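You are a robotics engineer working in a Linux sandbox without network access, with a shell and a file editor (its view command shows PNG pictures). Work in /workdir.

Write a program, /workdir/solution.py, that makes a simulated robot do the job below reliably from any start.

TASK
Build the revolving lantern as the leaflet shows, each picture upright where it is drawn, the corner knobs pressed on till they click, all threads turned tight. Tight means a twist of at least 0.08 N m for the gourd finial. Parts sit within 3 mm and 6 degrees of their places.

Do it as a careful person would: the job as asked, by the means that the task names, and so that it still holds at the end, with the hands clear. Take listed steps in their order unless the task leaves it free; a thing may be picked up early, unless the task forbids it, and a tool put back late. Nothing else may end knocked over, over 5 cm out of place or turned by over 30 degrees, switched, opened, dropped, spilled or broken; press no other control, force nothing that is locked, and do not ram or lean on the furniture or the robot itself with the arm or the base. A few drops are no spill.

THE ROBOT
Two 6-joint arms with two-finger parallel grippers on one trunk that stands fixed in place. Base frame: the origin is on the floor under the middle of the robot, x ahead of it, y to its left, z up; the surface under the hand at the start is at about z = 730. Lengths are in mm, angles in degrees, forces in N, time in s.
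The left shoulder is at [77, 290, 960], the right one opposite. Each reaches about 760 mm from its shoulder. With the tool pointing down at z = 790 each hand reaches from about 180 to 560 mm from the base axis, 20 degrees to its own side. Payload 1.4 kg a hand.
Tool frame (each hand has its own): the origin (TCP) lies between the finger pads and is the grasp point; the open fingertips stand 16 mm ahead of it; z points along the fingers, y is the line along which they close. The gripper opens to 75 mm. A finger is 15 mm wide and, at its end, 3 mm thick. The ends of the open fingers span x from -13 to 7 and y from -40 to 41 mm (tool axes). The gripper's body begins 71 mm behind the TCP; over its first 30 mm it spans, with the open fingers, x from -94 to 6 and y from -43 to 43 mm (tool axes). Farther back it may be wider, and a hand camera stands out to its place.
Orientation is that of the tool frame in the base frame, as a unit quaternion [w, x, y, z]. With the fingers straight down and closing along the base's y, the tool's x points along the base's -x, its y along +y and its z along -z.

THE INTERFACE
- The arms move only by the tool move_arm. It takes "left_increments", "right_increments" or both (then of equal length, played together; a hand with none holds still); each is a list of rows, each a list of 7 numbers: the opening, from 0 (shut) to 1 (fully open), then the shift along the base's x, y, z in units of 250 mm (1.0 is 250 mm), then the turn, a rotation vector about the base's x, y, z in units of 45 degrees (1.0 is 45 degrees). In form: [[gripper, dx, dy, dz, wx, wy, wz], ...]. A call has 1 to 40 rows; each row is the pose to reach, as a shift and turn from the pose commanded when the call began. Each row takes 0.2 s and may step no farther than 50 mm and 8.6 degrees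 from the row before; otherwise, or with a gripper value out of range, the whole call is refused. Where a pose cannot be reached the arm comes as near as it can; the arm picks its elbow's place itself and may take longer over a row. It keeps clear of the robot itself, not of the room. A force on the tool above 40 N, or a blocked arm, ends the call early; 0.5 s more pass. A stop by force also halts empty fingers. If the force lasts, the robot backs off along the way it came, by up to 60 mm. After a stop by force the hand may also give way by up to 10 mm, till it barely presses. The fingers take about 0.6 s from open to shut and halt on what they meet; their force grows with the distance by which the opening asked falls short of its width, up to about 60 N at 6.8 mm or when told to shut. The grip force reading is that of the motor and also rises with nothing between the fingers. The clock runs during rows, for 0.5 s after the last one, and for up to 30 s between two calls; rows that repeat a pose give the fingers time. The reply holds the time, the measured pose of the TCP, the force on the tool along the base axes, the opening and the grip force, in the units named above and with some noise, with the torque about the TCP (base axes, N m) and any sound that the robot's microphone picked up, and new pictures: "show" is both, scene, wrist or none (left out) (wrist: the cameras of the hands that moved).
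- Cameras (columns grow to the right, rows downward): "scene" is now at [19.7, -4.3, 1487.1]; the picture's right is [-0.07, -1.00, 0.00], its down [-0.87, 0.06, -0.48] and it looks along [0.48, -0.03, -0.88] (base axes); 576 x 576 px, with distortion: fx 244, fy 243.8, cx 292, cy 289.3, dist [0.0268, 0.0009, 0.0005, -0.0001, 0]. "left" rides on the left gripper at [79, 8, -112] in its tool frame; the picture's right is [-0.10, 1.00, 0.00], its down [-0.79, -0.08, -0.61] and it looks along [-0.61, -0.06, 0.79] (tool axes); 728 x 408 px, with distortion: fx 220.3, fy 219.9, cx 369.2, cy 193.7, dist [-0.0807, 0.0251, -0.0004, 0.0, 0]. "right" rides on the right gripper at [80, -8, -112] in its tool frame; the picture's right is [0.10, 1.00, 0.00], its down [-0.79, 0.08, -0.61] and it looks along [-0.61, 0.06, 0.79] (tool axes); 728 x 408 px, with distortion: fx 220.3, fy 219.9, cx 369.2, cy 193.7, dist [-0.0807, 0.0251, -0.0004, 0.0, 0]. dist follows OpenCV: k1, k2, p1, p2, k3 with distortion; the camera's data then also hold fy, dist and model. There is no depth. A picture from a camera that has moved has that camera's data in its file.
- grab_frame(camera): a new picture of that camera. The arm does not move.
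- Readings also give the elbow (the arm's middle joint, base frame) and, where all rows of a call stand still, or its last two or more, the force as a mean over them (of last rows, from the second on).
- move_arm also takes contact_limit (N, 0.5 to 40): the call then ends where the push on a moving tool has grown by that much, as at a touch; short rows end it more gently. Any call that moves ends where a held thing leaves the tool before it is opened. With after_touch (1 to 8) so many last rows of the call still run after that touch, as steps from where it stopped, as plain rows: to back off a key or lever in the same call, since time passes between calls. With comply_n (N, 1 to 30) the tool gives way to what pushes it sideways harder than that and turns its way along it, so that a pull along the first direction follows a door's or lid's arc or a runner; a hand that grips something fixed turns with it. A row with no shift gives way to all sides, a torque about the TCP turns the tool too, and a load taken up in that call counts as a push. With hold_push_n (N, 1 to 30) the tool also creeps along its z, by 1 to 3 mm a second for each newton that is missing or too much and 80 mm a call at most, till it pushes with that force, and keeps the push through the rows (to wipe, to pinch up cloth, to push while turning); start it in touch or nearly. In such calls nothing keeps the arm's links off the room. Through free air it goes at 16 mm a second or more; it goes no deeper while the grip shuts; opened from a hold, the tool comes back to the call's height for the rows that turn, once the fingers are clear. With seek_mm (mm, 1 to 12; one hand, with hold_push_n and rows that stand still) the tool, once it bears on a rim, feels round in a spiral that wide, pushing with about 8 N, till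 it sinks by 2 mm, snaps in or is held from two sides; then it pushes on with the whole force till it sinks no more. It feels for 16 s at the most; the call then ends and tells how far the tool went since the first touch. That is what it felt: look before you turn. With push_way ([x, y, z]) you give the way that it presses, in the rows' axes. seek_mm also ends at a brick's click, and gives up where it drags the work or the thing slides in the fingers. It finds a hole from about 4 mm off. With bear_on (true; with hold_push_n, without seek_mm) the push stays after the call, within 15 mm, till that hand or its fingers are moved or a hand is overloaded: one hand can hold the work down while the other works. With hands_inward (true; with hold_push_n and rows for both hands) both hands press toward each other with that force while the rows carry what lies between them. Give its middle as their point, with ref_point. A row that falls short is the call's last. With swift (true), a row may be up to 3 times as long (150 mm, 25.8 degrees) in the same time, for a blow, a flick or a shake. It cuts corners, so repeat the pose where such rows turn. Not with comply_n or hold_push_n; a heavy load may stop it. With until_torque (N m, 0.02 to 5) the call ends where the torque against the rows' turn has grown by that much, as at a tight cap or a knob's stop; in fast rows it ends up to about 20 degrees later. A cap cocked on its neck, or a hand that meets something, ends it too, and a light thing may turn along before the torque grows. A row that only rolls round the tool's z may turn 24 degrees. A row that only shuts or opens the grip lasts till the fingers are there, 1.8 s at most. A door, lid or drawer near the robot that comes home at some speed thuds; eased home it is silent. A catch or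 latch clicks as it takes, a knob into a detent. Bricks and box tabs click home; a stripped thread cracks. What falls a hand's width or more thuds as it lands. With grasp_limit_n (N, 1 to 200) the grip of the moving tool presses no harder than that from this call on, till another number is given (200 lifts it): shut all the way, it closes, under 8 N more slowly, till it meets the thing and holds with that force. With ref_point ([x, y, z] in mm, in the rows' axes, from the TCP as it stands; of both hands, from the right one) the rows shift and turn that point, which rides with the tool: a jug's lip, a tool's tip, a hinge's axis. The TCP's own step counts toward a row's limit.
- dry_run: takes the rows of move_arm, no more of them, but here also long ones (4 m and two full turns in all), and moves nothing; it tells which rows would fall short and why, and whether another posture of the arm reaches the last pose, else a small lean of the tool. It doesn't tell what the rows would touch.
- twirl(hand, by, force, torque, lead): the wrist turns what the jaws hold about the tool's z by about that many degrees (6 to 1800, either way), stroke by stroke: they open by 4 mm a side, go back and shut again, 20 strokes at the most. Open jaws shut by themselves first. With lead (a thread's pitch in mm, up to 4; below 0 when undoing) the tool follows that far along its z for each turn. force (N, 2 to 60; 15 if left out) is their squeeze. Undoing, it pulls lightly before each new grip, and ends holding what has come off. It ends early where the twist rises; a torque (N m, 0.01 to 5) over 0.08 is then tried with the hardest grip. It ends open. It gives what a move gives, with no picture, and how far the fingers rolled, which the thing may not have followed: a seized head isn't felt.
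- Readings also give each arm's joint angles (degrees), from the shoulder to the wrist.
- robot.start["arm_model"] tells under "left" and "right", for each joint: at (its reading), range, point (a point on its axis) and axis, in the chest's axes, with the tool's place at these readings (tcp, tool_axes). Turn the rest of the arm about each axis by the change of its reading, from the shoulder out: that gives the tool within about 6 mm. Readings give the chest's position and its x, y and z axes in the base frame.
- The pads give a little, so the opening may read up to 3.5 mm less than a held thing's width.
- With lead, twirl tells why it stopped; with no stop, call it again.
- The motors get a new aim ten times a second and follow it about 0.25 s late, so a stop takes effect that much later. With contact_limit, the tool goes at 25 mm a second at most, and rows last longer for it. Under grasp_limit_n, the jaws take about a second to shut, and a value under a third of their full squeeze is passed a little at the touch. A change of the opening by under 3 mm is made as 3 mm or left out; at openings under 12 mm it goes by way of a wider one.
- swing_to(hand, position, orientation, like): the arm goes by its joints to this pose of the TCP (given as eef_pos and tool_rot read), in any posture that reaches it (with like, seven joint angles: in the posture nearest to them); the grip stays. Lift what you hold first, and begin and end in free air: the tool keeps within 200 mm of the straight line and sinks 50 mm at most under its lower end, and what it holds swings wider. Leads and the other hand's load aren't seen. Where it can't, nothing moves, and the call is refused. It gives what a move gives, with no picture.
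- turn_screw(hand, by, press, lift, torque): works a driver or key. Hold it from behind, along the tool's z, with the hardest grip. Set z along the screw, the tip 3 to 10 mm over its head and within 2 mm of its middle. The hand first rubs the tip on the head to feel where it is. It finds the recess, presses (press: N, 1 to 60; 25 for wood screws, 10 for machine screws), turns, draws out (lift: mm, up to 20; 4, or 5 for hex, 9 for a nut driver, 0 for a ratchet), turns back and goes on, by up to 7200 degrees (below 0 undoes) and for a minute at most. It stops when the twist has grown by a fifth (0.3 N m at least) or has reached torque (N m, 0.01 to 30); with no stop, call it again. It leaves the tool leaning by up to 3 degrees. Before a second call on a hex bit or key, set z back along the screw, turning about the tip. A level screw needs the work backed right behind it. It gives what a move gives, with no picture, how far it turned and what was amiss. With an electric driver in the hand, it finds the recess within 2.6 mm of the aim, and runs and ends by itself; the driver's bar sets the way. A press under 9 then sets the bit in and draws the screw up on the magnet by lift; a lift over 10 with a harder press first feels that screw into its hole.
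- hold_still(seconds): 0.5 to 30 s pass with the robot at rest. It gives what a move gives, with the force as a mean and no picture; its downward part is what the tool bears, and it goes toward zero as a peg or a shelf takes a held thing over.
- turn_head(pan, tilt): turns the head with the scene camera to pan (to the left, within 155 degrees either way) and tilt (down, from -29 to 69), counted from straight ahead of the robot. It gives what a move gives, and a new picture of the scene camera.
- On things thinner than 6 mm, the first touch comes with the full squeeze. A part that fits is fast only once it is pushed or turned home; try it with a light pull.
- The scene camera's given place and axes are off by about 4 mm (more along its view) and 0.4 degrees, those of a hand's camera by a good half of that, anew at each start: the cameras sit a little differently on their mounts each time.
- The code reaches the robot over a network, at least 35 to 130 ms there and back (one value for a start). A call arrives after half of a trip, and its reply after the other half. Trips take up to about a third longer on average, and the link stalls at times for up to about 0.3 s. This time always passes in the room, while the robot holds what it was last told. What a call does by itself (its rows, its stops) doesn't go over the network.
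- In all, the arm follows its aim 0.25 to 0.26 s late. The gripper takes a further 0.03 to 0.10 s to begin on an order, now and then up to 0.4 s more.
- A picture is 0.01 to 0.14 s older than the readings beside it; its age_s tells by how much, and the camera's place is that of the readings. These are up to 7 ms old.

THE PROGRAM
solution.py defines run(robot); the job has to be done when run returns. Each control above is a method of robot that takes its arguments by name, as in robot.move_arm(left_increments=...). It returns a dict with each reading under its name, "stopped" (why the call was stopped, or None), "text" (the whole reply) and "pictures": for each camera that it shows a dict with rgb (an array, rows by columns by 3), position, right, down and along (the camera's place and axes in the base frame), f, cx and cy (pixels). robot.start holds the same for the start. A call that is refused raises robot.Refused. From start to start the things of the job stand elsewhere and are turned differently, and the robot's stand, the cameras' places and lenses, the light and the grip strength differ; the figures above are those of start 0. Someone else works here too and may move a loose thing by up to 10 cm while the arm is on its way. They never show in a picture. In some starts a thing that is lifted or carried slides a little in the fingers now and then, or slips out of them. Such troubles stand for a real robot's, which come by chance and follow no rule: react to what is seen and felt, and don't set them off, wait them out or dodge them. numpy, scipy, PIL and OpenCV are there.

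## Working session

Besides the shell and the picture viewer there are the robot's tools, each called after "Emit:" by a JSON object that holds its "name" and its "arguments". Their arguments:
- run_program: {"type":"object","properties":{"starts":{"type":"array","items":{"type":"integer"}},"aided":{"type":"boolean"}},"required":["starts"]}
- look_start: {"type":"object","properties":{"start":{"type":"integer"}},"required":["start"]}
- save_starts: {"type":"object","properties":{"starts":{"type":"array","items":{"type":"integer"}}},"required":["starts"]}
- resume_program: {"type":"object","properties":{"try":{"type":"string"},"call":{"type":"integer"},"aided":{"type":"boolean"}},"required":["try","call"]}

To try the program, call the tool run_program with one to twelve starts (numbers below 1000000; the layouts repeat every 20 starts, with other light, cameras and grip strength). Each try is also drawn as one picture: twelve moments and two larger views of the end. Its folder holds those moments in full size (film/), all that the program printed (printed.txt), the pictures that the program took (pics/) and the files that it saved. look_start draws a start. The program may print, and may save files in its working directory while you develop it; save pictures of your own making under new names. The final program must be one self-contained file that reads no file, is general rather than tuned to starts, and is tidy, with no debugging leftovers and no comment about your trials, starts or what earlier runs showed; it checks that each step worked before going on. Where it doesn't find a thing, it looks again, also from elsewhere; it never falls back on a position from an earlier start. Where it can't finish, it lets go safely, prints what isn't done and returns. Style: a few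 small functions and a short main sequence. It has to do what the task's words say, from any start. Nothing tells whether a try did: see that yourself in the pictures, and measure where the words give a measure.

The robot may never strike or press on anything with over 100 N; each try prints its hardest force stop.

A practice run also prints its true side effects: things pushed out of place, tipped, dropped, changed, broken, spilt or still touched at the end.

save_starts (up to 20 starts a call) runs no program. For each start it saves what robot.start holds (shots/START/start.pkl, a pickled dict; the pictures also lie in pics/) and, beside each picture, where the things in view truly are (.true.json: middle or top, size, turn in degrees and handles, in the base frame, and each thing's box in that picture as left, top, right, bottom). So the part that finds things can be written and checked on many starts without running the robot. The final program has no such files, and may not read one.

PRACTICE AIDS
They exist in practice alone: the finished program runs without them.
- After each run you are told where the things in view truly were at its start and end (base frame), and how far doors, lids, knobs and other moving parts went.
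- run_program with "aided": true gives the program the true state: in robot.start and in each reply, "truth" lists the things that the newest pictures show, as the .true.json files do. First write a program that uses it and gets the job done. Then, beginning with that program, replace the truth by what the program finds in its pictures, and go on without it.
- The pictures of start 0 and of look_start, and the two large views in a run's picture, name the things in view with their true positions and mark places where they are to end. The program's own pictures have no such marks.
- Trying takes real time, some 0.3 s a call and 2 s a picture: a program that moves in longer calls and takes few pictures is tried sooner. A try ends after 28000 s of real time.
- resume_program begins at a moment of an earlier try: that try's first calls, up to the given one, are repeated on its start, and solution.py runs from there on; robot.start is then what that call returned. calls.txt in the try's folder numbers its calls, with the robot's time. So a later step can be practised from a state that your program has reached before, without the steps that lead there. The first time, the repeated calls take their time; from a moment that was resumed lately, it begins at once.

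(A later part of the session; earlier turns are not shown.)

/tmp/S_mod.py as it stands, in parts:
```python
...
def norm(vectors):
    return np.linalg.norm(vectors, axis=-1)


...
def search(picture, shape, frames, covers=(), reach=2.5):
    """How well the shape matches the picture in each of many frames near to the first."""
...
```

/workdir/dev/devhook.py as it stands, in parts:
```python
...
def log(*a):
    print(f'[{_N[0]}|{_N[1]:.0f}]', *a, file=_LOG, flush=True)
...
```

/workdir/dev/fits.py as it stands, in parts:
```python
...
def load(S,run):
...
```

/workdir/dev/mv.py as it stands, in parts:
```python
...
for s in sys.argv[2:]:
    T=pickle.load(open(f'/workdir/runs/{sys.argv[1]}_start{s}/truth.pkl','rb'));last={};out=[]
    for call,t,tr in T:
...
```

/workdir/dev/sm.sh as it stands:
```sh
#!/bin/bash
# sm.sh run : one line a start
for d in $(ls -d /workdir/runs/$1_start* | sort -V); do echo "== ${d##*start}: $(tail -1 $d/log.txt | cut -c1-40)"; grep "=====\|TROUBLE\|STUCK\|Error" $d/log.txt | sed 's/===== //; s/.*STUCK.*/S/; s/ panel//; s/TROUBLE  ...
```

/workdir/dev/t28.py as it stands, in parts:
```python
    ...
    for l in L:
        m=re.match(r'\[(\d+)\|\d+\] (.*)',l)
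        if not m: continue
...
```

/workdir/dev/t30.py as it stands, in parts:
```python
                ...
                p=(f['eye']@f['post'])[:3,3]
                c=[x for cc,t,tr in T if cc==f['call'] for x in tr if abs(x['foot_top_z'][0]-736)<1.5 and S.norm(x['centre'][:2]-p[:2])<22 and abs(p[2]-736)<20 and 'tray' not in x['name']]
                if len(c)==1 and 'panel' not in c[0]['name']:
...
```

Emit:
{"name": "run_program", "arguments": {"starts": [0,2,3,4,5,6,7,9,11,17], "aided": true}}

```text
start 0: the program ran to its end; ended at 501 s after 255 calls; force stops 0; side effects: lt post1 is still touched; picture: runs/036_start0/film.png
truly, at the start (base frame, mm): lantern base middle [406.0, -85.0, 742.0], turned 6.0 degrees; bamboo post middle [246.0, 216.0, 816.0], turned -91.0 degrees; bamboo post middle [316.0, 215.0, 816.0], turned -91.0 degrees; bamboo post middle [386.0, 214.0, 816.0], turned -91.0 degrees; bamboo post middle [456.0, 213.0, 816.0], turned -91.0 degrees; red star panel middle [321.0, 325.0, 798.0], turned -91.0 degrees; yellow carp panel middle [460.0, 323.0, 798.0], turned -91.0 degrees; blue moon panel middle [251.0, 326.0, 798.0], turned -91.0 degrees; green lotus panel middle [390.0, 324.0, 798.0], turned -91.0 degrees; tin candle middle [260.0, -290.0, 749.0], turned -90.0 degrees; tin candle middle [260.0, -365.0, 749.0], turned -90.0 degrees; lantern spindle middle [260.0, -430.0, 797.0], turned -90.0 degrees; paper shadow drum middle [470.0, -300.0, 768.0], turned -90.0 degrees; foil vane wheel middle [357.0, -300.0, 744.0], turned -90.0 degrees; lantern roof middle [433.0, -445.0, 751.0], turned -90.0 degrees; corner knob middle [245.0, 158.0, 747.0], turned -91.0 degrees
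truly, at the end (base frame, mm): lantern base middle [356.0, -58.0, 742.0], turned 90.0 degrees; bamboo post middle [416.0, -118.0, 822.0], turned -90.0 degrees; bamboo post middle [311.0, -136.0, 970.0], turned -171.0 degrees; bamboo post middle [386.0, 214.0, 816.0], turned -91.0 degrees; bamboo post middle [456.0, 213.0, 816.0], turned -91.0 degrees; red star panel middle [321.0, 325.0, 798.0], turned -91.0 degrees; yellow carp panel middle [460.0, 323.0, 798.0], turned -91.0 degrees; blue moon panel middle [251.0, 326.0, 798.0], turned -91.0 degrees; green lotus panel middle [390.0, 324.0, 798.0], turned -91.0 degrees; tin candle middle [356.0, -25.0, 755.0], turned -89.0 degrees; tin candle middle [357.0, -90.0, 755.0], turned -121.0 degrees; lantern spindle middle [356.0, -58.0, 803.0], turned -29.0 degrees; paper shadow drum middle [356.0, -58.0, 820.0], turned -92.0 degrees; foil vane wheel middle [356.0, -58.0, 860.0], turned -90.0 degrees; lantern roof middle [433.0, -445.0, 751.0], turned -90.0 degrees; corner knob middle [245.0, 158.0, 747.0], turned -91.0 degrees
Refused: it found no way there; nothing moved

start 2: the program ran to its end; ended at 1126 s after 551 calls; force stops 0; side effects: lt lotus is still touched; picture: runs/036_start2/film.png
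truly, at the start (base frame, mm): lantern base middle [377.0, -134.0, 742.0], turned -99.0 degrees; bamboo post middle [295.0, 158.0, 816.0], turned -89.0 degrees; bamboo post middle [365.0, 159.0, 816.0], turned -89.0 degrees; bamboo post middle [435.0, 160.0, 816.0], turned -89.0 degrees; bamboo post middle [505.0, 161.0, 816.0], turned -89.0 degrees; red star panel middle [362.0, 269.0, 798.0], turned -89.0 degrees; yellow carp panel middle [502.0, 271.0, 798.0], turned -89.0 degrees; blue moon panel middle [292.0, 268.0, 798.0], turned -89.0 degrees; green lotus panel middle [432.0, 270.0, 798.0], turned -89.0 degrees; tin candle middle [310.0, -340.0, 749.0], turned -90.0 degrees; tin candle middle [310.0, -415.0, 749.0], turned -90.0 degrees; lantern spindle middle [310.0, -480.0, 797.0], turned -90.0 degrees; paper shadow drum middle [520.0, -350.0, 768.0], turned -90.0 degrees; foil vane wheel middle [407.0, -350.0, 744.0], turned -90.0 degrees; lantern roof middle [483.0, -495.0, 751.0], turned -90.0 degrees; corner knob middle [296.0, 100.0, 747.0], turned -89.0 degrees
truly, at the end (base frame, mm): lantern base middle [351.0, -60.0, 742.0], turned 90.0 degrees; bamboo post middle [411.0, -120.0, 822.0], turned -90.0 degrees; bamboo post middle [291.0, -120.0, 822.0], turned -179.0 degrees; bamboo post middle [411.0, 0.0, 822.0], turned -91.0 degrees; bamboo post middle [290.0, 0.0, 822.0], turned -180.0 degrees; red star panel middle [411.0, -61.0, 816.0], turned -90.0 degrees; yellow carp panel middle [350.0, 0.0, 816.0], turned 0.0 degrees; blue moon panel middle [291.0, -61.0, 816.0], turned -90.0 degrees; green lotus panel middle [356.0, -128.0, 1003.0], turned 0.0 degrees; tin candle middle [351.0, -27.0, 755.0], turned -54.0 degrees; tin candle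 middle [351.0, -93.0, 755.0], turned -91.0 degrees; lantern spindle middle [351.0, -60.0, 803.0], turned -29.0 degrees; paper shadow drum middle [351.0, -60.0, 820.0], turned -92.0 degrees; foil vane wheel middle [350.0, -60.0, 860.0], turned -90.0 degrees; lantern roof middle [483.0, -495.0, 751.0], turned -90.0 degrees; corner knob middle [296.0, 100.0, 747.0], turned -89.0 degrees
<run_path>.Trouble: the lotus panel cannot be fitted

start 3: the program ran to its end; ended at 481 s after 250 calls; force stops 0; side effects: lt post1 is still touched; picture: runs/036_start3/film.png
truly, at the start (base frame, mm): lantern base middle [521.0, -14.0, 742.0], turned 98.0 degrees; bamboo post middle [357.0, 218.0, 816.0], turned -91.0 degrees; bamboo post middle [427.0, 216.0, 816.0], turned -91.0 degrees; bamboo post middle [497.0, 214.0, 816.0], turned -91.0 degrees; bamboo post middle [567.0, 212.0, 816.0], turned -91.0 degrees; red star panel middle [427.0, 326.0, 798.0], turned -91.0 degrees; yellow carp panel middle [567.0, 322.0, 798.0], turned -91.0 degrees; blue moon panel middle [357.0, 328.0, 798.0], turned -91.0 degrees; green lotus panel middle [497.0, 324.0, 798.0], turned -91.0 degrees; tin candle middle [360.0, -290.0, 749.0], turned -90.0 degrees; tin candle middle [360.0, -365.0, 749.0], turned -90.0 degrees; lantern spindle middle [360.0, -430.0, 797.0], turned -90.0 degrees; paper shadow drum middle [570.0, -300.0, 768.0], turned -90.0 degrees; foil vane wheel middle [457.0, -300.0, 744.0], turned -90.0 degrees; lantern roof middle [533.0, -445.0, 751.0], turned -90.0 degrees; corner knob middle [355.0, 160.0, 747.0], turned -91.0 degrees
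truly, at the end (base frame, mm): lantern base middle [339.0, -67.0, 742.0], turned 89.0 degrees; bamboo post middle [398.0, -128.0, 822.0], turned -92.0 degrees; bamboo post middle [288.0, -135.0, 971.0], turned -180.0 degrees; bamboo post middle [497.0, 214.0, 816.0], turned -91.0 degrees; bamboo post middle [567.0, 212.0, 816.0], turned -91.0 degrees; red star panel middle [427.0, 326.0, 798.0], turned -91.0 degrees; yellow carp panel middle [567.0, 322.0, 798.0], turned -91.0 degrees; blue moon panel middle [357.0, 328.0, 798.0], turned -91.0 degrees; green lotus panel middle [497.0, 324.0, 798.0], turned -91.0 degrees; tin candle middle [340.0, -33.0, 755.0], turned -29.0 degrees; tin candle middle [338.0, -100.0, 755.0], turned -92.0 degrees; lantern spindle middle [339.0, -67.0, 803.0], turned -30.0 degrees; paper shadow drum middle [339.0, -67.0, 820.0], turned -93.0 degrees; foil vane wheel middle [339.0, -67.0, 860.0], turned -91.0 degrees; lantern roof middle [533.0, -445.0, 751.0], turned -90.0 degrees; corner knob middle [355.0, 160.0, 747.0], turned -91.0 degrees
Refused: it found no way there; nothing moved

start 4: the program ran to its end; ended at 998 s after 517 calls; force stops 0; side effects: none; picture: runs/036_start4/film.png
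truly, at the start (base frame, mm): lantern base middle [370.0, -149.0, 742.0], turned 179.0 degrees; bamboo post middle [308.0, 108.0, 816.0], turned -88.0 degrees; bamboo post middle [378.0, 111.0, 816.0], turned -88.0 degrees; bamboo post middle [448.0, 113.0, 816.0], turned -88.0 degrees; bamboo post middle [518.0, 115.0, 816.0], turned -88.0 degrees; red star panel middle [372.0, 221.0, 798.0], turned -88.0 degrees; yellow carp panel middle [512.0, 225.0, 798.0], turned -88.0 degrees; blue moon panel middle [302.0, 218.0, 798.0], turned -88.0 degrees; green lotus panel middle [442.0, 223.0, 798.0], turned -88.0 degrees; tin candle middle [310.0, -390.0, 749.0], turned -90.0 degrees; tin candle middle [310.0, -465.0, 749.0], turned -90.0 degrees; lantern spindle middle [310.0, -530.0, 797.0], turned -90.0 degrees; paper shadow drum middle [520.0, -400.0, 768.0], turned -90.0 degrees; foil vane wheel middle [407.0, -400.0, 744.0], turned -90.0 degrees; lantern roof middle [483.0, -545.0, 751.0], turned -90.0 degrees; corner knob middle [310.0, 50.0, 747.0], turned -88.0 degrees
truly, at the end (base frame, mm): lantern base middle [348.0, -87.0, 742.0], turned 91.0 degrees; bamboo post middle [409.0, -146.0, 822.0], turned -89.0 degrees; bamboo post middle [289.0, -148.0, 822.0], turned -178.0 degrees; bamboo post middle [407.0, -26.0, 822.0], turned -179.0 degrees; bamboo post middle [286.0, -28.0, 822.0], turned -178.0 degrees; red star panel middle [372.0, 221.0, 798.0], turned -88.0 degrees; yellow carp panel middle [512.0, 225.0, 798.0], turned -88.0 degrees; blue moon panel middle [288.0, -88.0, 816.0], turned -89.0 degrees; green lotus panel middle [442.0, 223.0, 798.0], turned -88.0 degrees; tin candle middle [346.0, -54.0, 755.0], turned -28.0 degrees; tin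 candle middle [348.0, -120.0, 755.0], turned -90.0 degrees; lantern spindle middle [348.0, -87.0, 803.0], turned -28.0 degrees; paper shadow drum middle [347.0, -87.0, 820.0], turned -155.0 degrees; foil vane wheel middle [347.0, -87.0, 860.0], turned -63.0 degrees; lantern roof middle [483.0, -545.0, 751.0], turned -90.0 degrees; corner knob middle [310.0, 50.0, 747.0], turned -88.0 degrees
<run_path>.Trouble: the carp panel cannot be fitted

start 5: the program ran to its end; ended at 1425 s after 710 calls; force stops 0; side effects: lt lotus is still touched; picture: runs/036_start5/film.png
truly, at the start (base frame, mm): lantern base middle [566.0, -80.0, 742.0], turned 65.0 degrees; bamboo post middle [397.0, 213.0, 816.0], turned -91.0 degrees; bamboo post middle [467.0, 212.0, 816.0], turned -91.0 degrees; bamboo post middle [537.0, 212.0, 816.0], turned -91.0 degrees; bamboo post middle [607.0, 211.0, 816.0], turned -91.0 degrees; red star panel middle [466.0, 323.0, 798.0], turned -91.0 degrees; yellow carp panel middle [606.0, 321.0, 798.0], turned -91.0 degrees; blue moon panel middle [396.0, 323.0, 798.0], turned -91.0 degrees; green lotus panel middle [536.0, 322.0, 798.0], turned -91.0 degrees; tin candle middle [410.0, -311.0, 749.0], turned -90.0 degrees; tin candle middle [410.0, -386.0, 749.0], turned -90.0 degrees; lantern spindle middle [410.0, -451.0, 797.0], turned -90.0 degrees; paper shadow drum middle [620.0, -321.0, 768.0], turned -90.0 degrees; foil vane wheel middle [507.0, -321.0, 744.0], turned -90.0 degrees; lantern roof middle [583.0, -466.0, 751.0], turned -90.0 degrees; corner knob middle [396.0, 155.0, 747.0], turned -91.0 degrees
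truly, at the end (base frame, mm): lantern base middle [385.0, -64.0, 742.0], turned 90.0 degrees; bamboo post middle [444.0, -124.0, 822.0], turned 180.0 degrees; bamboo post middle [324.0, -123.0, 822.0], turned 180.0 degrees; bamboo post middle [445.0, -4.0, 822.0], turned -90.0 degrees; bamboo post middle [325.0, -3.0, 822.0], turned -90.0 degrees; red star panel middle [445.0, -64.0, 816.0], turned 90.0 degrees; yellow carp panel middle [386.0, -4.0, 816.0], turned 179.0 degrees; blue moon panel middle [325.0, -63.0, 816.0], turned 90.0 degrees; green lotus panel middle [403.0, -118.0, 982.0], turned -180.0 degrees; tin candle middle [385.0, -31.0, 755.0], turned -60.0 degrees; tin candle middle [385.0, -96.0, 755.0], turned -93.0 degrees; lantern spindle middle [381.0, -60.0, 803.0], turned -31.0 degrees; paper shadow drum middle [380.0, -59.0, 820.0], turned -101.0 degrees; foil vane wheel middle [378.0, -57.0, 861.0], turned -99.0 degrees; lantern roof middle [583.0, -466.0, 751.0], turned -90.0 degrees; corner knob middle [464.0, 151.0, 747.0], turned -92.0 degrees
Refused: it found no way there; nothing moved

start 6: the program ran to its end; ended at 702 s after 400 calls; force stops 0; side effects: lt candle1 is still touched; picture: runs/036_start6/film.png
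truly, at the start (base frame, mm): lantern base middle [259.0, -152.0, 742.0], turned -154.0 degrees; bamboo post middle [206.0, 156.0, 816.0], turned -88.0 degrees; bamboo post middle [276.0, 158.0, 816.0], turned -88.0 degrees; bamboo post middle [346.0, 161.0, 816.0], turned -88.0 degrees; bamboo post middle [416.0, 163.0, 816.0], turned -88.0 degrees; red star panel middle [270.0, 268.0, 798.0], turned -88.0 degrees; yellow carp panel middle [410.0, 273.0, 798.0], turned -88.0 degrees; blue moon panel middle [200.0, 266.0, 798.0], turned -88.0 degrees; green lotus panel middle [340.0, 270.0, 798.0], turned -88.0 degrees; tin candle middle [210.0, -340.0, 749.0], turned -90.0 degrees; tin candle middle [210.0, -415.0, 749.0], turned -90.0 degrees; paper shadow drum middle [420.0, -350.0, 768.0], turned -90.0 degrees; foil vane wheel middle [307.0, -350.0, 744.0], turned -90.0 degrees; lantern roof middle [383.0, -495.0, 751.0], turned -90.0 degrees; corner knob middle [208.0, 98.0, 747.0], turned -88.0 degrees; corner knob middle [278.0, 100.0, 747.0], turned -88.0 degrees
truly, at the end (base frame, mm): lantern base middle [344.0, -66.0, 742.0], turned 90.0 degrees; bamboo post middle [206.0, 156.0, 816.0], turned -88.0 degrees; bamboo post middle [276.0, 158.0, 816.0], turned -88.0 degrees; bamboo post middle [346.0, 161.0, 816.0], turned -88.0 degrees; bamboo post middle [416.0, 163.0, 816.0], turned -88.0 degrees; red star panel middle [270.0, 268.0, 798.0], turned -88.0 degrees; yellow carp panel middle [410.0, 273.0, 798.0], turned -88.0 degrees; blue moon panel middle [200.0, 266.0, 798.0], turned -88.0 degrees; green lotus panel middle [340.0, 270.0, 798.0], turned -88.0 degrees; tin candle middle [344.0, -34.0, 755.0], turned -89.0 degrees; tin candle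 middle [346.0, -96.0, 765.0], turned 5.0 degrees; lantern spindle middle [210.0, -480.0, 797.0], turned -90.0 degrees; paper shadow drum middle [420.0, -350.0, 768.0], turned -90.0 degrees; foil vane wheel middle [307.0, -350.0, 744.0], turned -90.0 degrees; lantern roof middle [383.0, -495.0, 751.0], turned -90.0 degrees; corner knob middle [208.0, 98.0, 747.0], turned -88.0 degrees
<run_path>.Trouble: the candle cannot be fitted

start 7: the program ran to its end; ended at 572 s after 324 calls; force stops 0; side effects: lt post1 is still touched; picture: runs/036_start7/film.png
truly, at the start (base frame, mm): lantern base middle [505.0, -174.0, 742.0], turned -167.0 degrees; bamboo post middle [342.0, 111.0, 816.0], turned -89.0 degrees; bamboo post middle [412.0, 113.0, 816.0], turned -89.0 degrees; bamboo post middle [482.0, 114.0, 816.0], turned -89.0 degrees; bamboo post middle [552.0, 116.0, 816.0], turned -89.0 degrees; red star panel middle [408.0, 223.0, 798.0], turned -89.0 degrees; yellow carp panel middle [548.0, 226.0, 798.0], turned -89.0 degrees; blue moon panel middle [338.0, 221.0, 798.0], turned -89.0 degrees; green lotus panel middle [478.0, 224.0, 798.0], turned -89.0 degrees; tin candle middle [354.0, -387.0, 749.0], turned -89.0 degrees; tin candle middle [356.0, -462.0, 749.0], turned -89.0 degrees; lantern spindle middle [357.0, -527.0, 797.0], turned -89.0 degrees; paper shadow drum middle [565.0, -393.0, 768.0], turned -89.0 degrees; foil vane wheel middle [452.0, -395.0, 744.0], turned -89.0 degrees; lantern roof middle [530.0, -539.0, 751.0], turned -89.0 degrees; corner knob middle [343.0, 53.0, 747.0], turned -89.0 degrees
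truly, at the end (base frame, mm): lantern base middle [354.0, -90.0, 742.0], turned 90.0 degrees; bamboo post middle [414.0, -150.0, 822.0], turned 180.0 degrees; bamboo post middle [298.0, -124.0, 989.0], turned 177.0 degrees; bamboo post middle [482.0, 114.0, 816.0], turned -89.0 degrees; bamboo post middle [552.0, 116.0, 816.0], turned -89.0 degrees; red star panel middle [408.0, 223.0, 798.0], turned -89.0 degrees; yellow carp panel middle [548.0, 226.0, 798.0], turned -89.0 degrees; blue moon panel middle [338.0, 221.0, 798.0], turned -89.0 degrees; green lotus panel middle [478.0, 224.0, 798.0], turned -89.0 degrees; tin candle middle [353.0, -58.0, 755.0], turned -30.0 degrees; tin candle middle [354.0, -123.0, 755.0], turned -92.0 degrees; lantern spindle middle [354.0, -90.0, 803.0], turned -26.0 degrees; paper shadow drum middle [354.0, -90.0, 820.0], turned -93.0 degrees; foil vane wheel middle [354.0, -90.0, 860.0], turned -90.0 degrees; lantern roof middle [530.0, -539.0, 751.0], turned -89.0 degrees; corner knob middle [343.0, 53.0, 747.0], turned -89.0 degrees
<run_path>.Trouble: the post cannot be fitted

start 9: the program ran to its end; ended at 638 s after 319 calls; force stops 0; side effects: lt post1 is still touched; picture: runs/036_start9/film.png
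truly, at the start (base frame, mm): lantern base middle [508.0, -109.0, 742.0], turned -15.0 degrees; bamboo post middle [356.0, 141.0, 816.0], turned -88.0 degrees; bamboo post middle [426.0, 143.0, 816.0], turned -88.0 degrees; bamboo post middle [496.0, 146.0, 816.0], turned -88.0 degrees; bamboo post middle [566.0, 149.0, 816.0], turned -88.0 degrees; red star panel middle [420.0, 253.0, 798.0], turned -88.0 degrees; yellow carp panel middle [560.0, 258.0, 798.0], turned -88.0 degrees; blue moon panel middle [350.0, 250.0, 798.0], turned -88.0 degrees; green lotus panel middle [490.0, 256.0, 798.0], turned -88.0 degrees; tin candle middle [354.0, -335.0, 749.0], turned -88.0 degrees; tin candle middle [356.0, -410.0, 749.0], turned -88.0 degrees; lantern spindle middle [358.0, -475.0, 797.0], turned -88.0 degrees; paper shadow drum middle [564.0, -338.0, 768.0], turned -88.0 degrees; foil vane wheel middle [451.0, -342.0, 744.0], turned -88.0 degrees; lantern roof middle [532.0, -484.0, 751.0], turned -88.0 degrees; corner knob middle [358.0, 83.0, 747.0], turned -88.0 degrees
truly, at the end (base frame, mm): lantern base middle [350.0, -65.0, 742.0], turned 90.0 degrees; bamboo post middle [410.0, -126.0, 822.0], turned 180.0 degrees; bamboo post middle [297.0, -135.0, 976.0], turned -179.0 degrees; bamboo post middle [496.0, 146.0, 816.0], turned -88.0 degrees; bamboo post middle [566.0, 149.0, 816.0], turned -88.0 degrees; red star panel middle [420.0, 253.0, 798.0], turned -88.0 degrees; yellow carp panel middle [560.0, 258.0, 798.0], turned -88.0 degrees; blue moon panel middle [350.0, 250.0, 798.0], turned -88.0 degrees; green lotus panel middle [490.0, 256.0, 798.0], turned -88.0 degrees; tin candle middle [351.0, -33.0, 755.0], turned -59.0 degrees; tin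 candle middle [350.0, -99.0, 760.0], turned -77.0 degrees; lantern spindle middle [350.0, -65.0, 803.0], turned -29.0 degrees; paper shadow drum middle [350.0, -65.0, 820.0], turned -89.0 degrees; foil vane wheel middle [350.0, -65.0, 860.0], turned -91.0 degrees; lantern roof middle [532.0, -484.0, 751.0], turned -88.0 degrees; corner knob middle [358.0, 83.0, 747.0], turned -88.0 degrees
Refused: it found no way there; nothing moved

start 11: the program ran to its end; ended at 602 s after 296 calls; force stops 0; side effects: lt post1 is still touched; picture: runs/036_start11/film.png
truly, at the start (base frame, mm): lantern base middle [468.0, -109.0, 742.0], turned 64.0 degrees; bamboo post middle [303.0, 134.0, 816.0], turned -87.0 degrees; bamboo post middle [373.0, 137.0, 816.0], turned -87.0 degrees; bamboo post middle [443.0, 140.0, 816.0], turned -87.0 degrees; bamboo post middle [513.0, 143.0, 816.0], turned -87.0 degrees; red star panel middle [366.0, 247.0, 798.0], turned -87.0 degrees; yellow carp panel middle [506.0, 253.0, 798.0], turned -87.0 degrees; blue moon panel middle [296.0, 244.0, 798.0], turned -87.0 degrees; green lotus panel middle [436.0, 250.0, 798.0], turned -87.0 degrees; tin candle middle [300.0, -329.0, 749.0], turned -87.0 degrees; tin candle middle [304.0, -404.0, 749.0], turned -87.0 degrees; lantern spindle middle [307.0, -469.0, 797.0], turned -87.0 degrees; paper shadow drum middle [510.0, -328.0, 768.0], turned -87.0 degrees; foil vane wheel middle [397.0, -334.0, 744.0], turned -87.0 degrees; lantern roof middle [481.0, -475.0, 751.0], turned -87.0 degrees; corner knob middle [306.0, 76.0, 747.0], turned -87.0 degrees
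truly, at the end (base frame, mm): lantern base middle [350.0, -75.0, 742.0], turned 89.0 degrees; bamboo post middle [408.0, -136.0, 822.0], turned -91.0 degrees; bamboo post middle [295.0, -139.0, 970.0], turned -178.0 degrees; bamboo post middle [443.0, 140.0, 816.0], turned -87.0 degrees; bamboo post middle [513.0, 143.0, 816.0], turned -87.0 degrees; red star panel middle [366.0, 247.0, 798.0], turned -87.0 degrees; yellow carp panel middle [506.0, 253.0, 798.0], turned -87.0 degrees; blue moon panel middle [296.0, 244.0, 798.0], turned -87.0 degrees; green lotus panel middle [436.0, 250.0, 798.0], turned -87.0 degrees; tin candle middle [351.0, -42.0, 755.0], turned -60.0 degrees; tin candle middle [350.0, -107.0, 755.0], turned -92.0 degrees; lantern spindle middle [350.0, -75.0, 803.0], turned -30.0 degrees; paper shadow drum middle [350.0, -75.0, 820.0], turned -91.0 degrees; foil vane wheel middle [349.0, -75.0, 860.0], turned -91.0 degrees; lantern roof middle [481.0, -475.0, 751.0], turned -87.0 degrees; corner knob middle [306.0, 76.0, 747.0], turned -87.0 degrees
Refused: it found no way there; nothing moved

start 17: the program ran to its end; ended at 214 s after 112 calls; force stops 0; side effects: none; picture: runs/036_start17/film.png
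truly, at the start (base frame, mm): lantern base middle [462.0, -7.0, 742.0], turned -130.0 degrees; bamboo post middle [295.0, 290.0, 816.0], turned -89.0 degrees; bamboo post middle [365.0, 291.0, 816.0], turned -89.0 degrees; bamboo post middle [435.0, 293.0, 816.0], turned -89.0 degrees; bamboo post middle [505.0, 295.0, 816.0], turned -89.0 degrees; red star panel middle [360.0, 401.0, 798.0], turned -89.0 degrees; yellow carp panel middle [500.0, 405.0, 798.0], turned -89.0 degrees; blue moon panel middle [290.0, 400.0, 798.0], turned -89.0 degrees; green lotus panel middle [430.0, 403.0, 798.0], turned -89.0 degrees; tin candle middle [310.0, -190.0, 749.0], turned -90.0 degrees; tin candle middle [310.0, -265.0, 749.0], turned -90.0 degrees; lantern spindle middle [310.0, -330.0, 797.0], turned -90.0 degrees; paper shadow drum middle [520.0, -200.0, 768.0], turned -90.0 degrees; foil vane wheel middle [407.0, -200.0, 744.0], turned -90.0 degrees; lantern roof middle [483.0, -345.0, 751.0], turned -90.0 degrees; corner knob middle [296.0, 232.0, 747.0], turned -89.0 degrees
truly, at the end (base frame, mm): lantern base middle [350.0, -34.0, 742.0], turned 90.0 degrees; bamboo post middle [295.0, 290.0, 816.0], turned -89.0 degrees; bamboo post middle [365.0, 291.0, 816.0], turned -89.0 degrees; bamboo post middle [435.0, 293.0, 816.0], turned -89.0 degrees; bamboo post middle [505.0, 295.0, 816.0], turned -89.0 degrees; red star panel middle [360.0, 401.0, 798.0], turned -89.0 degrees; yellow carp panel middle [500.0, 405.0, 798.0], turned -89.0 degrees; blue moon panel middle [290.0, 400.0, 798.0], turned -89.0 degrees; green lotus panel middle [430.0, 403.0, 798.0], turned -89.0 degrees; tin candle middle [350.0, 0.0, 755.0], turned -60.0 degrees; paper shadow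 drum middle [520.0, -200.0, 768.0], turned -90.0 degrees; foil vane wheel middle [407.0, -200.0, 744.0], turned -90.0 degrees; lantern roof middle [483.0, -345.0, 751.0], turned -90.0 degrees; corner knob middle [296.0, 232.0, 747.0], turned -89.0 degrees; corner knob middle [366.0, 233.0, 747.0], turned -89.0 degrees; corner knob middle [436.0, 235.0, 747.0], turned -89.0 degrees
<run_path>.Trouble: the candle cannot be fitted
```

```bash
cd /workdir/dev; ./sm.sh 036; for s in 0 3 7 9; do grep -A1 "TEXT\|TROUBLE" ../runs/036_start$s/log.txt | grep "TEXT\|TROUBLE" | tail -3 | cut -c1-420; done
```

```text
== 0: [254|501] real 478.9350347518921 cpu 64.
64:candle 96:candle 125:spindle 154:drum 182:wheel 209:post 238:post 252:TROUBLE left arm stopped: out of reach 
== 2: [551|1126] real 1094.8303055763245 cpu 1
77:candle 100:candle S 132:spindle 161:drum 191:wheel 216:post S 244:post S 276:post 305:post 334:moon 363:carp 369:! carp lost 397:! carp lost 451:star S S 491:lotus 503:! lotus lost 539:TROUBLE left arm stopped: out of reach 542:TROUBLE left arm stopped: out of reach 545:TROUBLE left arm stopped: out of reach 548:TROUBLE left arm stopped: out of reach 551:TROUBLE left arm stopped: out of reach 
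== 3: [249|480] real 468.24087929725647 cpu 64
64:candle 87:candle 116:spindle 145:drum 175:wheel 202:post S 233:post 247:TROUBLE left arm stopped: out of reach 
== 4: [517|998] real 922.4210498332977 cpu 152
64:candle 87:candle 116:spindle 148:drum 179:wheel 203:post 232:post S 264:post S 302:post S 334:moon 363:carp 369:! carp lost 397:! carp lost 426:! carp lost 455:! carp lost 486:! carp lost 517:! carp lost 
== 5: [709|1424] real 1339.7847082614899 cpu 2
21:TROUBLE right arm stopped: stopped in row 4 (right hand): 43:TROUBLE right arm stopped: stopped in row 4 (right hand): 128:candle 151:candle S S S 190:spindle 219:drum 247:wheel 280:post S 322:post S S 364:post S S 403:post 434:moon 467:carp 467:! carp is out of reach 495:TROUBLE left arm stopped: out of reach 524:! carp lost 557:! fingers missed the carp 618:star 654:lotus 687:TROUBLE left arm stopped: out of reach 698:TROUBLE left arm stopped: out of reach 701:TROUBLE left arm stopped: out of reach 704:TROUBLE left arm stopped: out of reach 707:TROUBLE left arm stopped: out of reach 
== 6: [400|701] real 865.6323871612549 cpu 147
63:candle 85:candle S S S S S S S S S S S S S S 148:! candle does not go into its seat S S S S S S S S S S S S S S 202:! candle does not go into its seat S S S S S S S S S S S S S S 253:! candle does not go into its seat S S S S S S S S S S S S S S 302:! candle does not go into its seat S S S S S S S S S S S S S S 351:! candle does not go into its seat S S S S S S S S S S S S S S 400:! candle does not go into its seat 
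== 7: [324|572] real 570.6845841407776 cpu 76.
64:candle 87:candle S 119:spindle 148:drum 181:wheel 205:! wheel is out of reach 255:post S S S S S 297:post 311:TROUBLE left arm stopped: out of reach 314:TROUBLE left arm stopped: out of reach 317:TROUBLE left arm stopped: out of reach 319:TROUBLE left arm stopped: out of reach 322:TROUBLE left arm stopped: out of reach 324:TROUBLE left arm stopped: out of reach 
== 9: [318|638] real 611.1171684265137 cpu 89.
17:! base lost 93:candle 116:candle 145:spindle S 177:drum 183:! drum lost 234:wheel 263:post S S S S 298:post 313:TROUBLE left arm stopped: out of reach 316:TROUBLE left arm stopped: out of reach 
== 11: [295|602] real 589.682754278183 cpu 72.8
64:candle 89:candle 121:spindle 151:drum 157:! drum lost 208:wheel 232:post S S S S S S S S S 279:post 293:TROUBLE left arm stopped: out of reach 
== 17: [112|214] real 185.07206630706787 cpu 23
65:candle 97:TROUBLE right arm stopped: out of reach 100:TROUBLE right arm stopped: out of reach 103:TROUBLE right arm stopped: out of reach 106:TROUBLE right arm stopped: out of reach 109:TROUBLE right arm stopped: out of reach 112:TROUBLE right arm stopped: out of reach 
[251|496]    TEXT move_arm left hand out of reach, approached as far as the arm can: row 24 (row 24: the arm would meet the other arm; short by 8.0 mm and 1.0 degrees)
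[252|497] TROUBLE left arm stopped: out of reach
[254|501]    TEXT move_arm left hand out of reach, approached as far as the arm can: row 4 (row 4: the arm would meet the other arm; short by 13.0 mm and 1.0 degrees)
[246|476]    TEXT move_arm left hand out of reach, approached as far as the arm can: row 24 (row 24: the arm would meet the other arm; short by 13.0 mm and 2.0 degrees)
[247|477] TROUBLE left arm stopped: out of reach
[249|480]    TEXT move_arm left hand out of reach, approached as far as the arm can: row 3 (row 3: the arm would meet the other arm; short by 3.0 mm and 0.0 degrees)
[322|570] TROUBLE left arm stopped: out of reach
[323|572]    TEXT move_arm left hand out of reach, approached as far as the arm can: row 2 (row 2: the arm would meet the other arm; short by 4.0 mm and 1.0 degrees)
[324|572] TROUBLE left arm stopped: out of reach
[315|634]    TEXT move_arm left hand out of reach, approached as far as the arm can: row 3 (row 3: the arm would meet the other arm; short by 14.0 mm and 1.0 degrees)
[316|635] TROUBLE left arm stopped: out of reach
[318|638]    TEXT move_arm left hand out of reach, approached as far as the arm can: row 3 (row 3: the arm would meet the other arm; short by 13.0 mm and 1.0 degrees)
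```

```bash
cd /workdir/dev; cat > cmp.py <<'E'
"""cmp.py run starts kinds: estimated place (log) against the truth at hover / END"""
import sys,pickle,re,numpy as np
np.set_printoptions(precision=1,suppress=True,linewidth=200)
H={'candle':0,'spindle':0,'drum':53,'wheel':0,'post':0,'panel':0,'roof':0}
SE={'candle':[(0,33,-12),(0,-33,-12)],'spindle':[(0,0,-12)],'drum':[(0,0,34)],'wheel':[(0,0,98)],'post':[(x,y,-12) for x in(60,-60) for y in(60,-60)],'panel':[(60,0,0),(-60,0,0),(0,60,0),(0,-60,0)],'roof':[(0,0,126)]}
for s in sys.argv[2].split(','):
    T=pickle.load(open(f'/workdir/runs/{sys.argv[1]}_start{s}/truth.pkl','rb'));name=None;rows=[];shares=[]
    for l in open(f'/workdir/runs/{sys.argv[1]}_start{s}/log.txt'):
        m=re.match(r'\[(\d+)\|\d+\] (.*)',l)
        if not m: continue
        c,t=int(m[1]),m[2]
        if t.startswith('====='): name=t[6:];continue
        if t.startswith('learn'): w=t.split();shares.append(w[1][0]+w[2][1]+w[3][1:4].ljust(3,'0'))
        elif not t.startswith(('hover','END','over','entered')): shares=[] if not t.startswith('STUCK') else shares
        if not name or name.split()[-1] not in sys.argv[3].split(',') or not t.startswith(tuple((sys.argv[4] if len(sys.argv)>4 else 'hover,END').split(','))): continue
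        k=name.split()[-1];est=np.array(re.search(r'\[([^]]*)\]',t)[1].split(),float)
        B=[x for cc,_,tr in T if cc<=c for x in tr if 'base' in x['name']][-1];a=np.radians(B['yaw']-90);R=np.array([[np.cos(a),np.sin(a)],[-np.sin(a),np.cos(a)]])
        X=[(np.r_[R@np.subtract(x['centre'][:2],B['centre'][:2]),x['foot_top_z'][0]-754],x) for cc,_,tr in T if c-1<=cc<=c for x in tr if name in x['name']]
        C=[(p-q,x) for p,x in X for q in SE[k]]
        if C: e,x=min(C,key=lambda e:np.linalg.norm(e[0]-est)+(e[0][2]<1)*3);print(s,c,name[:6],t[:9].split()[0],'est',est,'true',e,'tilt',x['tilt'],'err',est-e,*shares)
        shares=[]
E
python3 cmp.py 036 2,4,5,9,11 post | cut -c1-150 | head -90
```

```text
2 234 post hover est [ 0.4  2.1 18.5] true [ 0. -2. 15.] tilt 1 err [0.4 4.2 3.5] ll.78 ll.77 li.00
2 236 post END est [-3.   3.7 15.2] true [-1. -1. 11.] tilt 2 err [-2.   4.7  4.2] ll.83 li.00
2 239 post END est [ 0.2 -0.6  1.4] true [ 0. -1.  2.] tilt 1 err [ 0.2  0.4 -0.6] ll.77 ll.76 li.00
2 262 post hover est [ 1.8 -0.3 17.1] true [ 2.  0. 17.] tilt 0 err [-0.2 -0.3  0.1] ll.82 li.81 ri.81 ll.85
2 265 post END est [-0.5  0.1  9.7] true [0. 0. 9.] tilt 0 err [-0.5  0.1  0.7] ll.84 li.81 ri.79 ll.80 ll.84
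2 270 post END est [ 0.4 -0.7  0.8] true [0. 0. 1.] tilt 0 err [ 0.4 -0.7 -0.2] ll.84 li.81 ri.76 ll.81
2 294 post hover est [ 0.2 -1.  16.9] true [ 0. -1. 17.] tilt 1 err [ 0.2 -0.  -0.1] ll.89 li.70 ri.78 ll.75 ll.84
2 299 post END est [-1.2  0.7  0.6] true [-1.  1.  0.] tilt 0 err [-0.2 -0.3  0.6] ll.90 li.64 ri.78 ll.94
2 323 post hover est [ 0.4  2.7 17.4] true [ 0.  2. 17.] tilt 0 err [0.4 0.7 0.4] ll.78 ll.79 li.72 ri.80 ll.84
2 328 post END est [-0.2  0.4  0.6] true [0. 0. 0.] tilt 0 err [-0.2  0.4  0.6] ll.77 ll.75 li.76 ri.81 ll.94
4 221 post hover est [ 2.7  2.3 21.6] true [ 2.  -0.1 19. ] tilt 1 err [0.7 2.4 2.6] ll.87 li.00
4 223 post hover est [-0.  -0.6 17.4] true [-0.1 -2.1 15. ] tilt 0 err [0.  1.5 2.4] ll.86 li.00
4 227 post END est [0.2 2.  2.4] true [-0.1 -1.1  0. ] tilt 1 err [0.3 3.1 2.4] ll.78 ll.85 li.00
4 250 post hover est [ 1.1  0.3 16.2] true [ 0.9  0.  16. ] tilt 0 err [0.1 0.3 0.2] ll.89 li.83 ri.85 ll.83
4 253 post END est [-1.6  2.8 12. ] true [-1.   3.1 12. ] tilt 1 err [-0.6 -0.2 -0. ] ll.89 li.76 ri.84 ll.85
4 258 post END est [ 0.1 -0.4  0.6] true [-0.  -0.1  0. ] tilt 0 err [ 0.2 -0.3  0.6] ll.90 li.79 ri.88 ll.88
4 282 post hover est [-2.8  0.5 15.6] true [-2.9  1.  15. ] tilt 1 err [ 0.1 -0.5  0.6] ll.70 ll.71 li.83 ri.76 ll.94
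4 285 post hover est [ 1.7 -2.2 18.1] true [ 1.  -2.1 18. ] tilt 0 err [ 0.7 -0.2  0.1] ll.69 ll.67 li.81 ri.79 ll.91
4 288 post hover est [-0.2  0.8 16.6] true [ 0.1  2.  17. ] tilt 0 err [-0.3 -1.1 -0.4] ll.74 ll.73 li.88 ri.78 ll.84
4 291 post END est [-1.4  2.5 12.6] true [-0.9  2.  12. ] tilt 1 err [-0.5  0.6  0.6] ll.69 ll.68 li.84 ri.77 ll.91
4 296 post END est [ 0.  -0.6  1.2] true [-0.  -0.1  0. ] tilt 0 err [ 0.1 -0.6  1.2] ll.69 ll.65 li.87 ri.82 ll.93
4 320 post hover est [ 0.6  1.6 15.1] true [ 1.1  2.  15. ] tilt 0 err [-0.4 -0.5  0.1] ll.79 ll.77 li.75 ri.83 ll.79 ll.82
4 323 post END est [ 0.5 -0.8 10.4] true [ 0.   0.1 11. ] tilt 0 err [ 0.4 -0.9 -0.6] ll.74 ll.73 li.74 ri.82 ll.83
4 328 post END est [-0.1  0.8 -5.5] true [0.  0.1 0. ] tilt 0 err [-0.2  0.8 -5.5] ll.69 ll.76 li.73 ri.82 ll.68 ll.00
5 302 post hover est [-4.4  1.3 19.8] true [-4.  1. 19.] tilt 0 err [-0.4  0.3  0.8] ll.81 li.91 ri.78 ll.65 ll.68
5 305 post hover est [ 3.8 -0.9 22.7] true [ 4. -1. 22.] tilt 0 err [-0.2  0.1  0.7] ll.83 li.00 ri.78 ll.75 ll.73
5 308 post hover est [-1.1  1.3 15.6] true [-1.  1. 16.] tilt 1 err [-0.1  0.3 -0.4] ll.90 li.00 ri.78 ll.70 ll.68
5 311 post END est [ 1.2 -0.9 11.1] true [ 1.  0. 11.] tilt 0 err [ 0.2 -0.9  0.1] ll.91 li.97 ri.83 ll.66 ll.67
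5 316 post END est [0.3 0.3 0.4] true [1. 0. 0.] tilt 0 err [-0.7  0.3  0.4] ll.86 li.00 ri.76 ll.63 ll.59
5 341 post hover est [ 2.8 -1.  29.1] true [ 2.  0. 29.] tilt 1 err [ 0.8 -1.   0.1] ll.80 li.86 ri.82 ll.85
5 344 post hover est [-1.3 -0.7 24.1] true [-1.  0. 24.] tilt 1 err [-0.3 -0.7  0.1] ll.82 li.85 ri.84 ll.85
5 347 post hover est [ 2.   0.3 21.6] true [ 2.  1. 21.] tilt 1 err [ 0.  -0.7  0.6] ll.78 ll.79 li.81 ri.82 ll.88
5 350 post END est [ 0.2 -0.2 10.3] true [ 0.  1. 10.] tilt 1 err [ 0.2 -1.2  0.3] ll.80 li.79 ri.86 ll.89
5 353 post END est [-2.1  6.5 11.6] true [-2.  3. 12.] tilt 2 err [-0.1  3.5 -0.4] ll.82 li.86 ri.81 ll.92
5 358 post END est [ 0.3 -0.3 -0.1] true [0. 0. 0.] tilt 0 err [ 0.3 -0.3 -0.1] ll.77 ll.78 li.82 ri.85 ll.84
5 384 post hover est [ 2.5 -2.6 26.8] true [ 2. -2. 27.] tilt 1 err [ 0.5 -0.6 -0.2] ll.88 li.77 ri.82 ll.86
5 387 post hover est [-1.3  0.  19.2] true [-1.  1. 19.] tilt 1 err [-0.3 -1.   0.2] ll.89 li.72 ri.81 ll.81
5 390 post END est [ 2.1  0.1 11.9] true [ 2.  1. 12.] tilt 1 err [ 0.1 -0.9 -0.1] ll.90 li.82 ri.81 ll.83
5 393 post END est [ 2.1 -1.3 12.2] true [ 2.  0. 12.] tilt 1 err [ 0.1 -1.3  0.2] ll.88 li.81 ri.83 ll.84
5 397 post END est [-0.8  0.1  2. ] true [-1.  1.  2.] tilt 1 err [ 0.2 -0.9  0. ] ll.84 li.70 ri.82 ll.93
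5 423 post hover est [ 1.2  1.1 19. ] true [ 2.  1. 17.] tilt 0 err [-0.8  0.1  2. ] ll.78 ll.79 li.77 ri.78 ll.74 ll.75
5 428 post END est [-1.1  0.4  1.6] true [-1.  0.  0.] tilt 0 err [-0.1  0.4  1.6] ll.75 ll.77 li.79 ri.77 ll.60 ll.47
9 281 post hover est [ 0.5 -2.6 20. ] true [ 0. -3. 18.] tilt 1 err [0.5 0.4 2. ] ll.88 li.00
9 283 post END est [ 0.2  0.6 11.8] true [ 0.  0. 10.] tilt 0 err [0.2 0.6 1.8] ll.77 ll.82 li.00
9 285 post END est [ 0.6  2.4 12.1] true [ 0. -1. 11.] tilt 0 err [0.6 3.4 1.1] ll.79 ll.79 li.00
9 287 post END est [ 0.8 -0.4 14.7] true [ 1. -3. 12.] tilt 1 err [-0.2  2.6  2.7] ll.81 li.00
9 289 post END est [ 2.   1.2 13.3] true [ 2.  0. 12.] tilt 0 err [-0.   1.2  1.3] ll.77 ll.79 li.93
9 293 post END est [-0.2  0.4  0.9] true [-1. -1.  0.] tilt 0 err [0.8 1.4 0.9] ll.85 li.00
11 250 post hover est [ 2.6  0.7 21.6] true [ 1.1 -3.9 18. ] tilt 2 err [1.4 4.6 3.6] ll.78 ll.79 li.00
11 252 post hover est [-1.9  0.7 15.8] true [-2.9 -4.  12. ] tilt 1 err [1.  4.7 3.8] ll.74 ll.79 li.00
11 254 post END est [-3.8  2.3 15.5] true [-2.9 -3.  12. ] tilt 2 err [-0.9  5.3  3.5] ll.75 ll.82 li.00
11 256 post END est [ 2.4  1.1 12.9] true [ 2.1 -1.9 12. ] tilt 1 err [0.3 3.1 0.9] ll.78 ll.79 li.00
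11 258 post END est [-3.7  1.6 12.1] true [-2.9 -1.  11. ] tilt 2 err [-0.8  2.6  1.1] ll.84 li.00
11 260 post END est [ 4.1 -1.8 10.7] true [ 3.1 -2.9 12. ] tilt 2 err [ 1.   1.1 -1.3] ll.81 li.00
11 262 post END est [-2.6  2.1 12.1] true [-1.9 -1.  12. ] tilt 2 err [-0.6  3.1  0.1] ll.83 li.00
11 264 post END est [ 3.6 -1.4 11.4] true [ 3.1 -3.9 12. ] tilt 2 err [ 0.5  2.5 -0.6] ll.85 li.00
11 266 post END est [-0.9  2.9 11.7] true [-0.9 -1.  11. ] tilt 3 err [0.  3.9 0.7] ll.85 li.97
11 268 post END est [ 0.6 -1.3 10.9] true [ 0.1 -4.  10. ] tilt 3 err [0.4 2.7 0.9] ll.81 li.00
11 270 post END est [ 2.3 -0.7 12.5] true [ 2.1 -3.9 12. ] tilt 3 err [0.2 3.3 0.5] ll.83 li.00
11 274 post END est [-0.1  1.4  2.3] true [-0.9 -4.   0. ] tilt 3 err [0.8 5.4 2.3] ll.83 li.00
```

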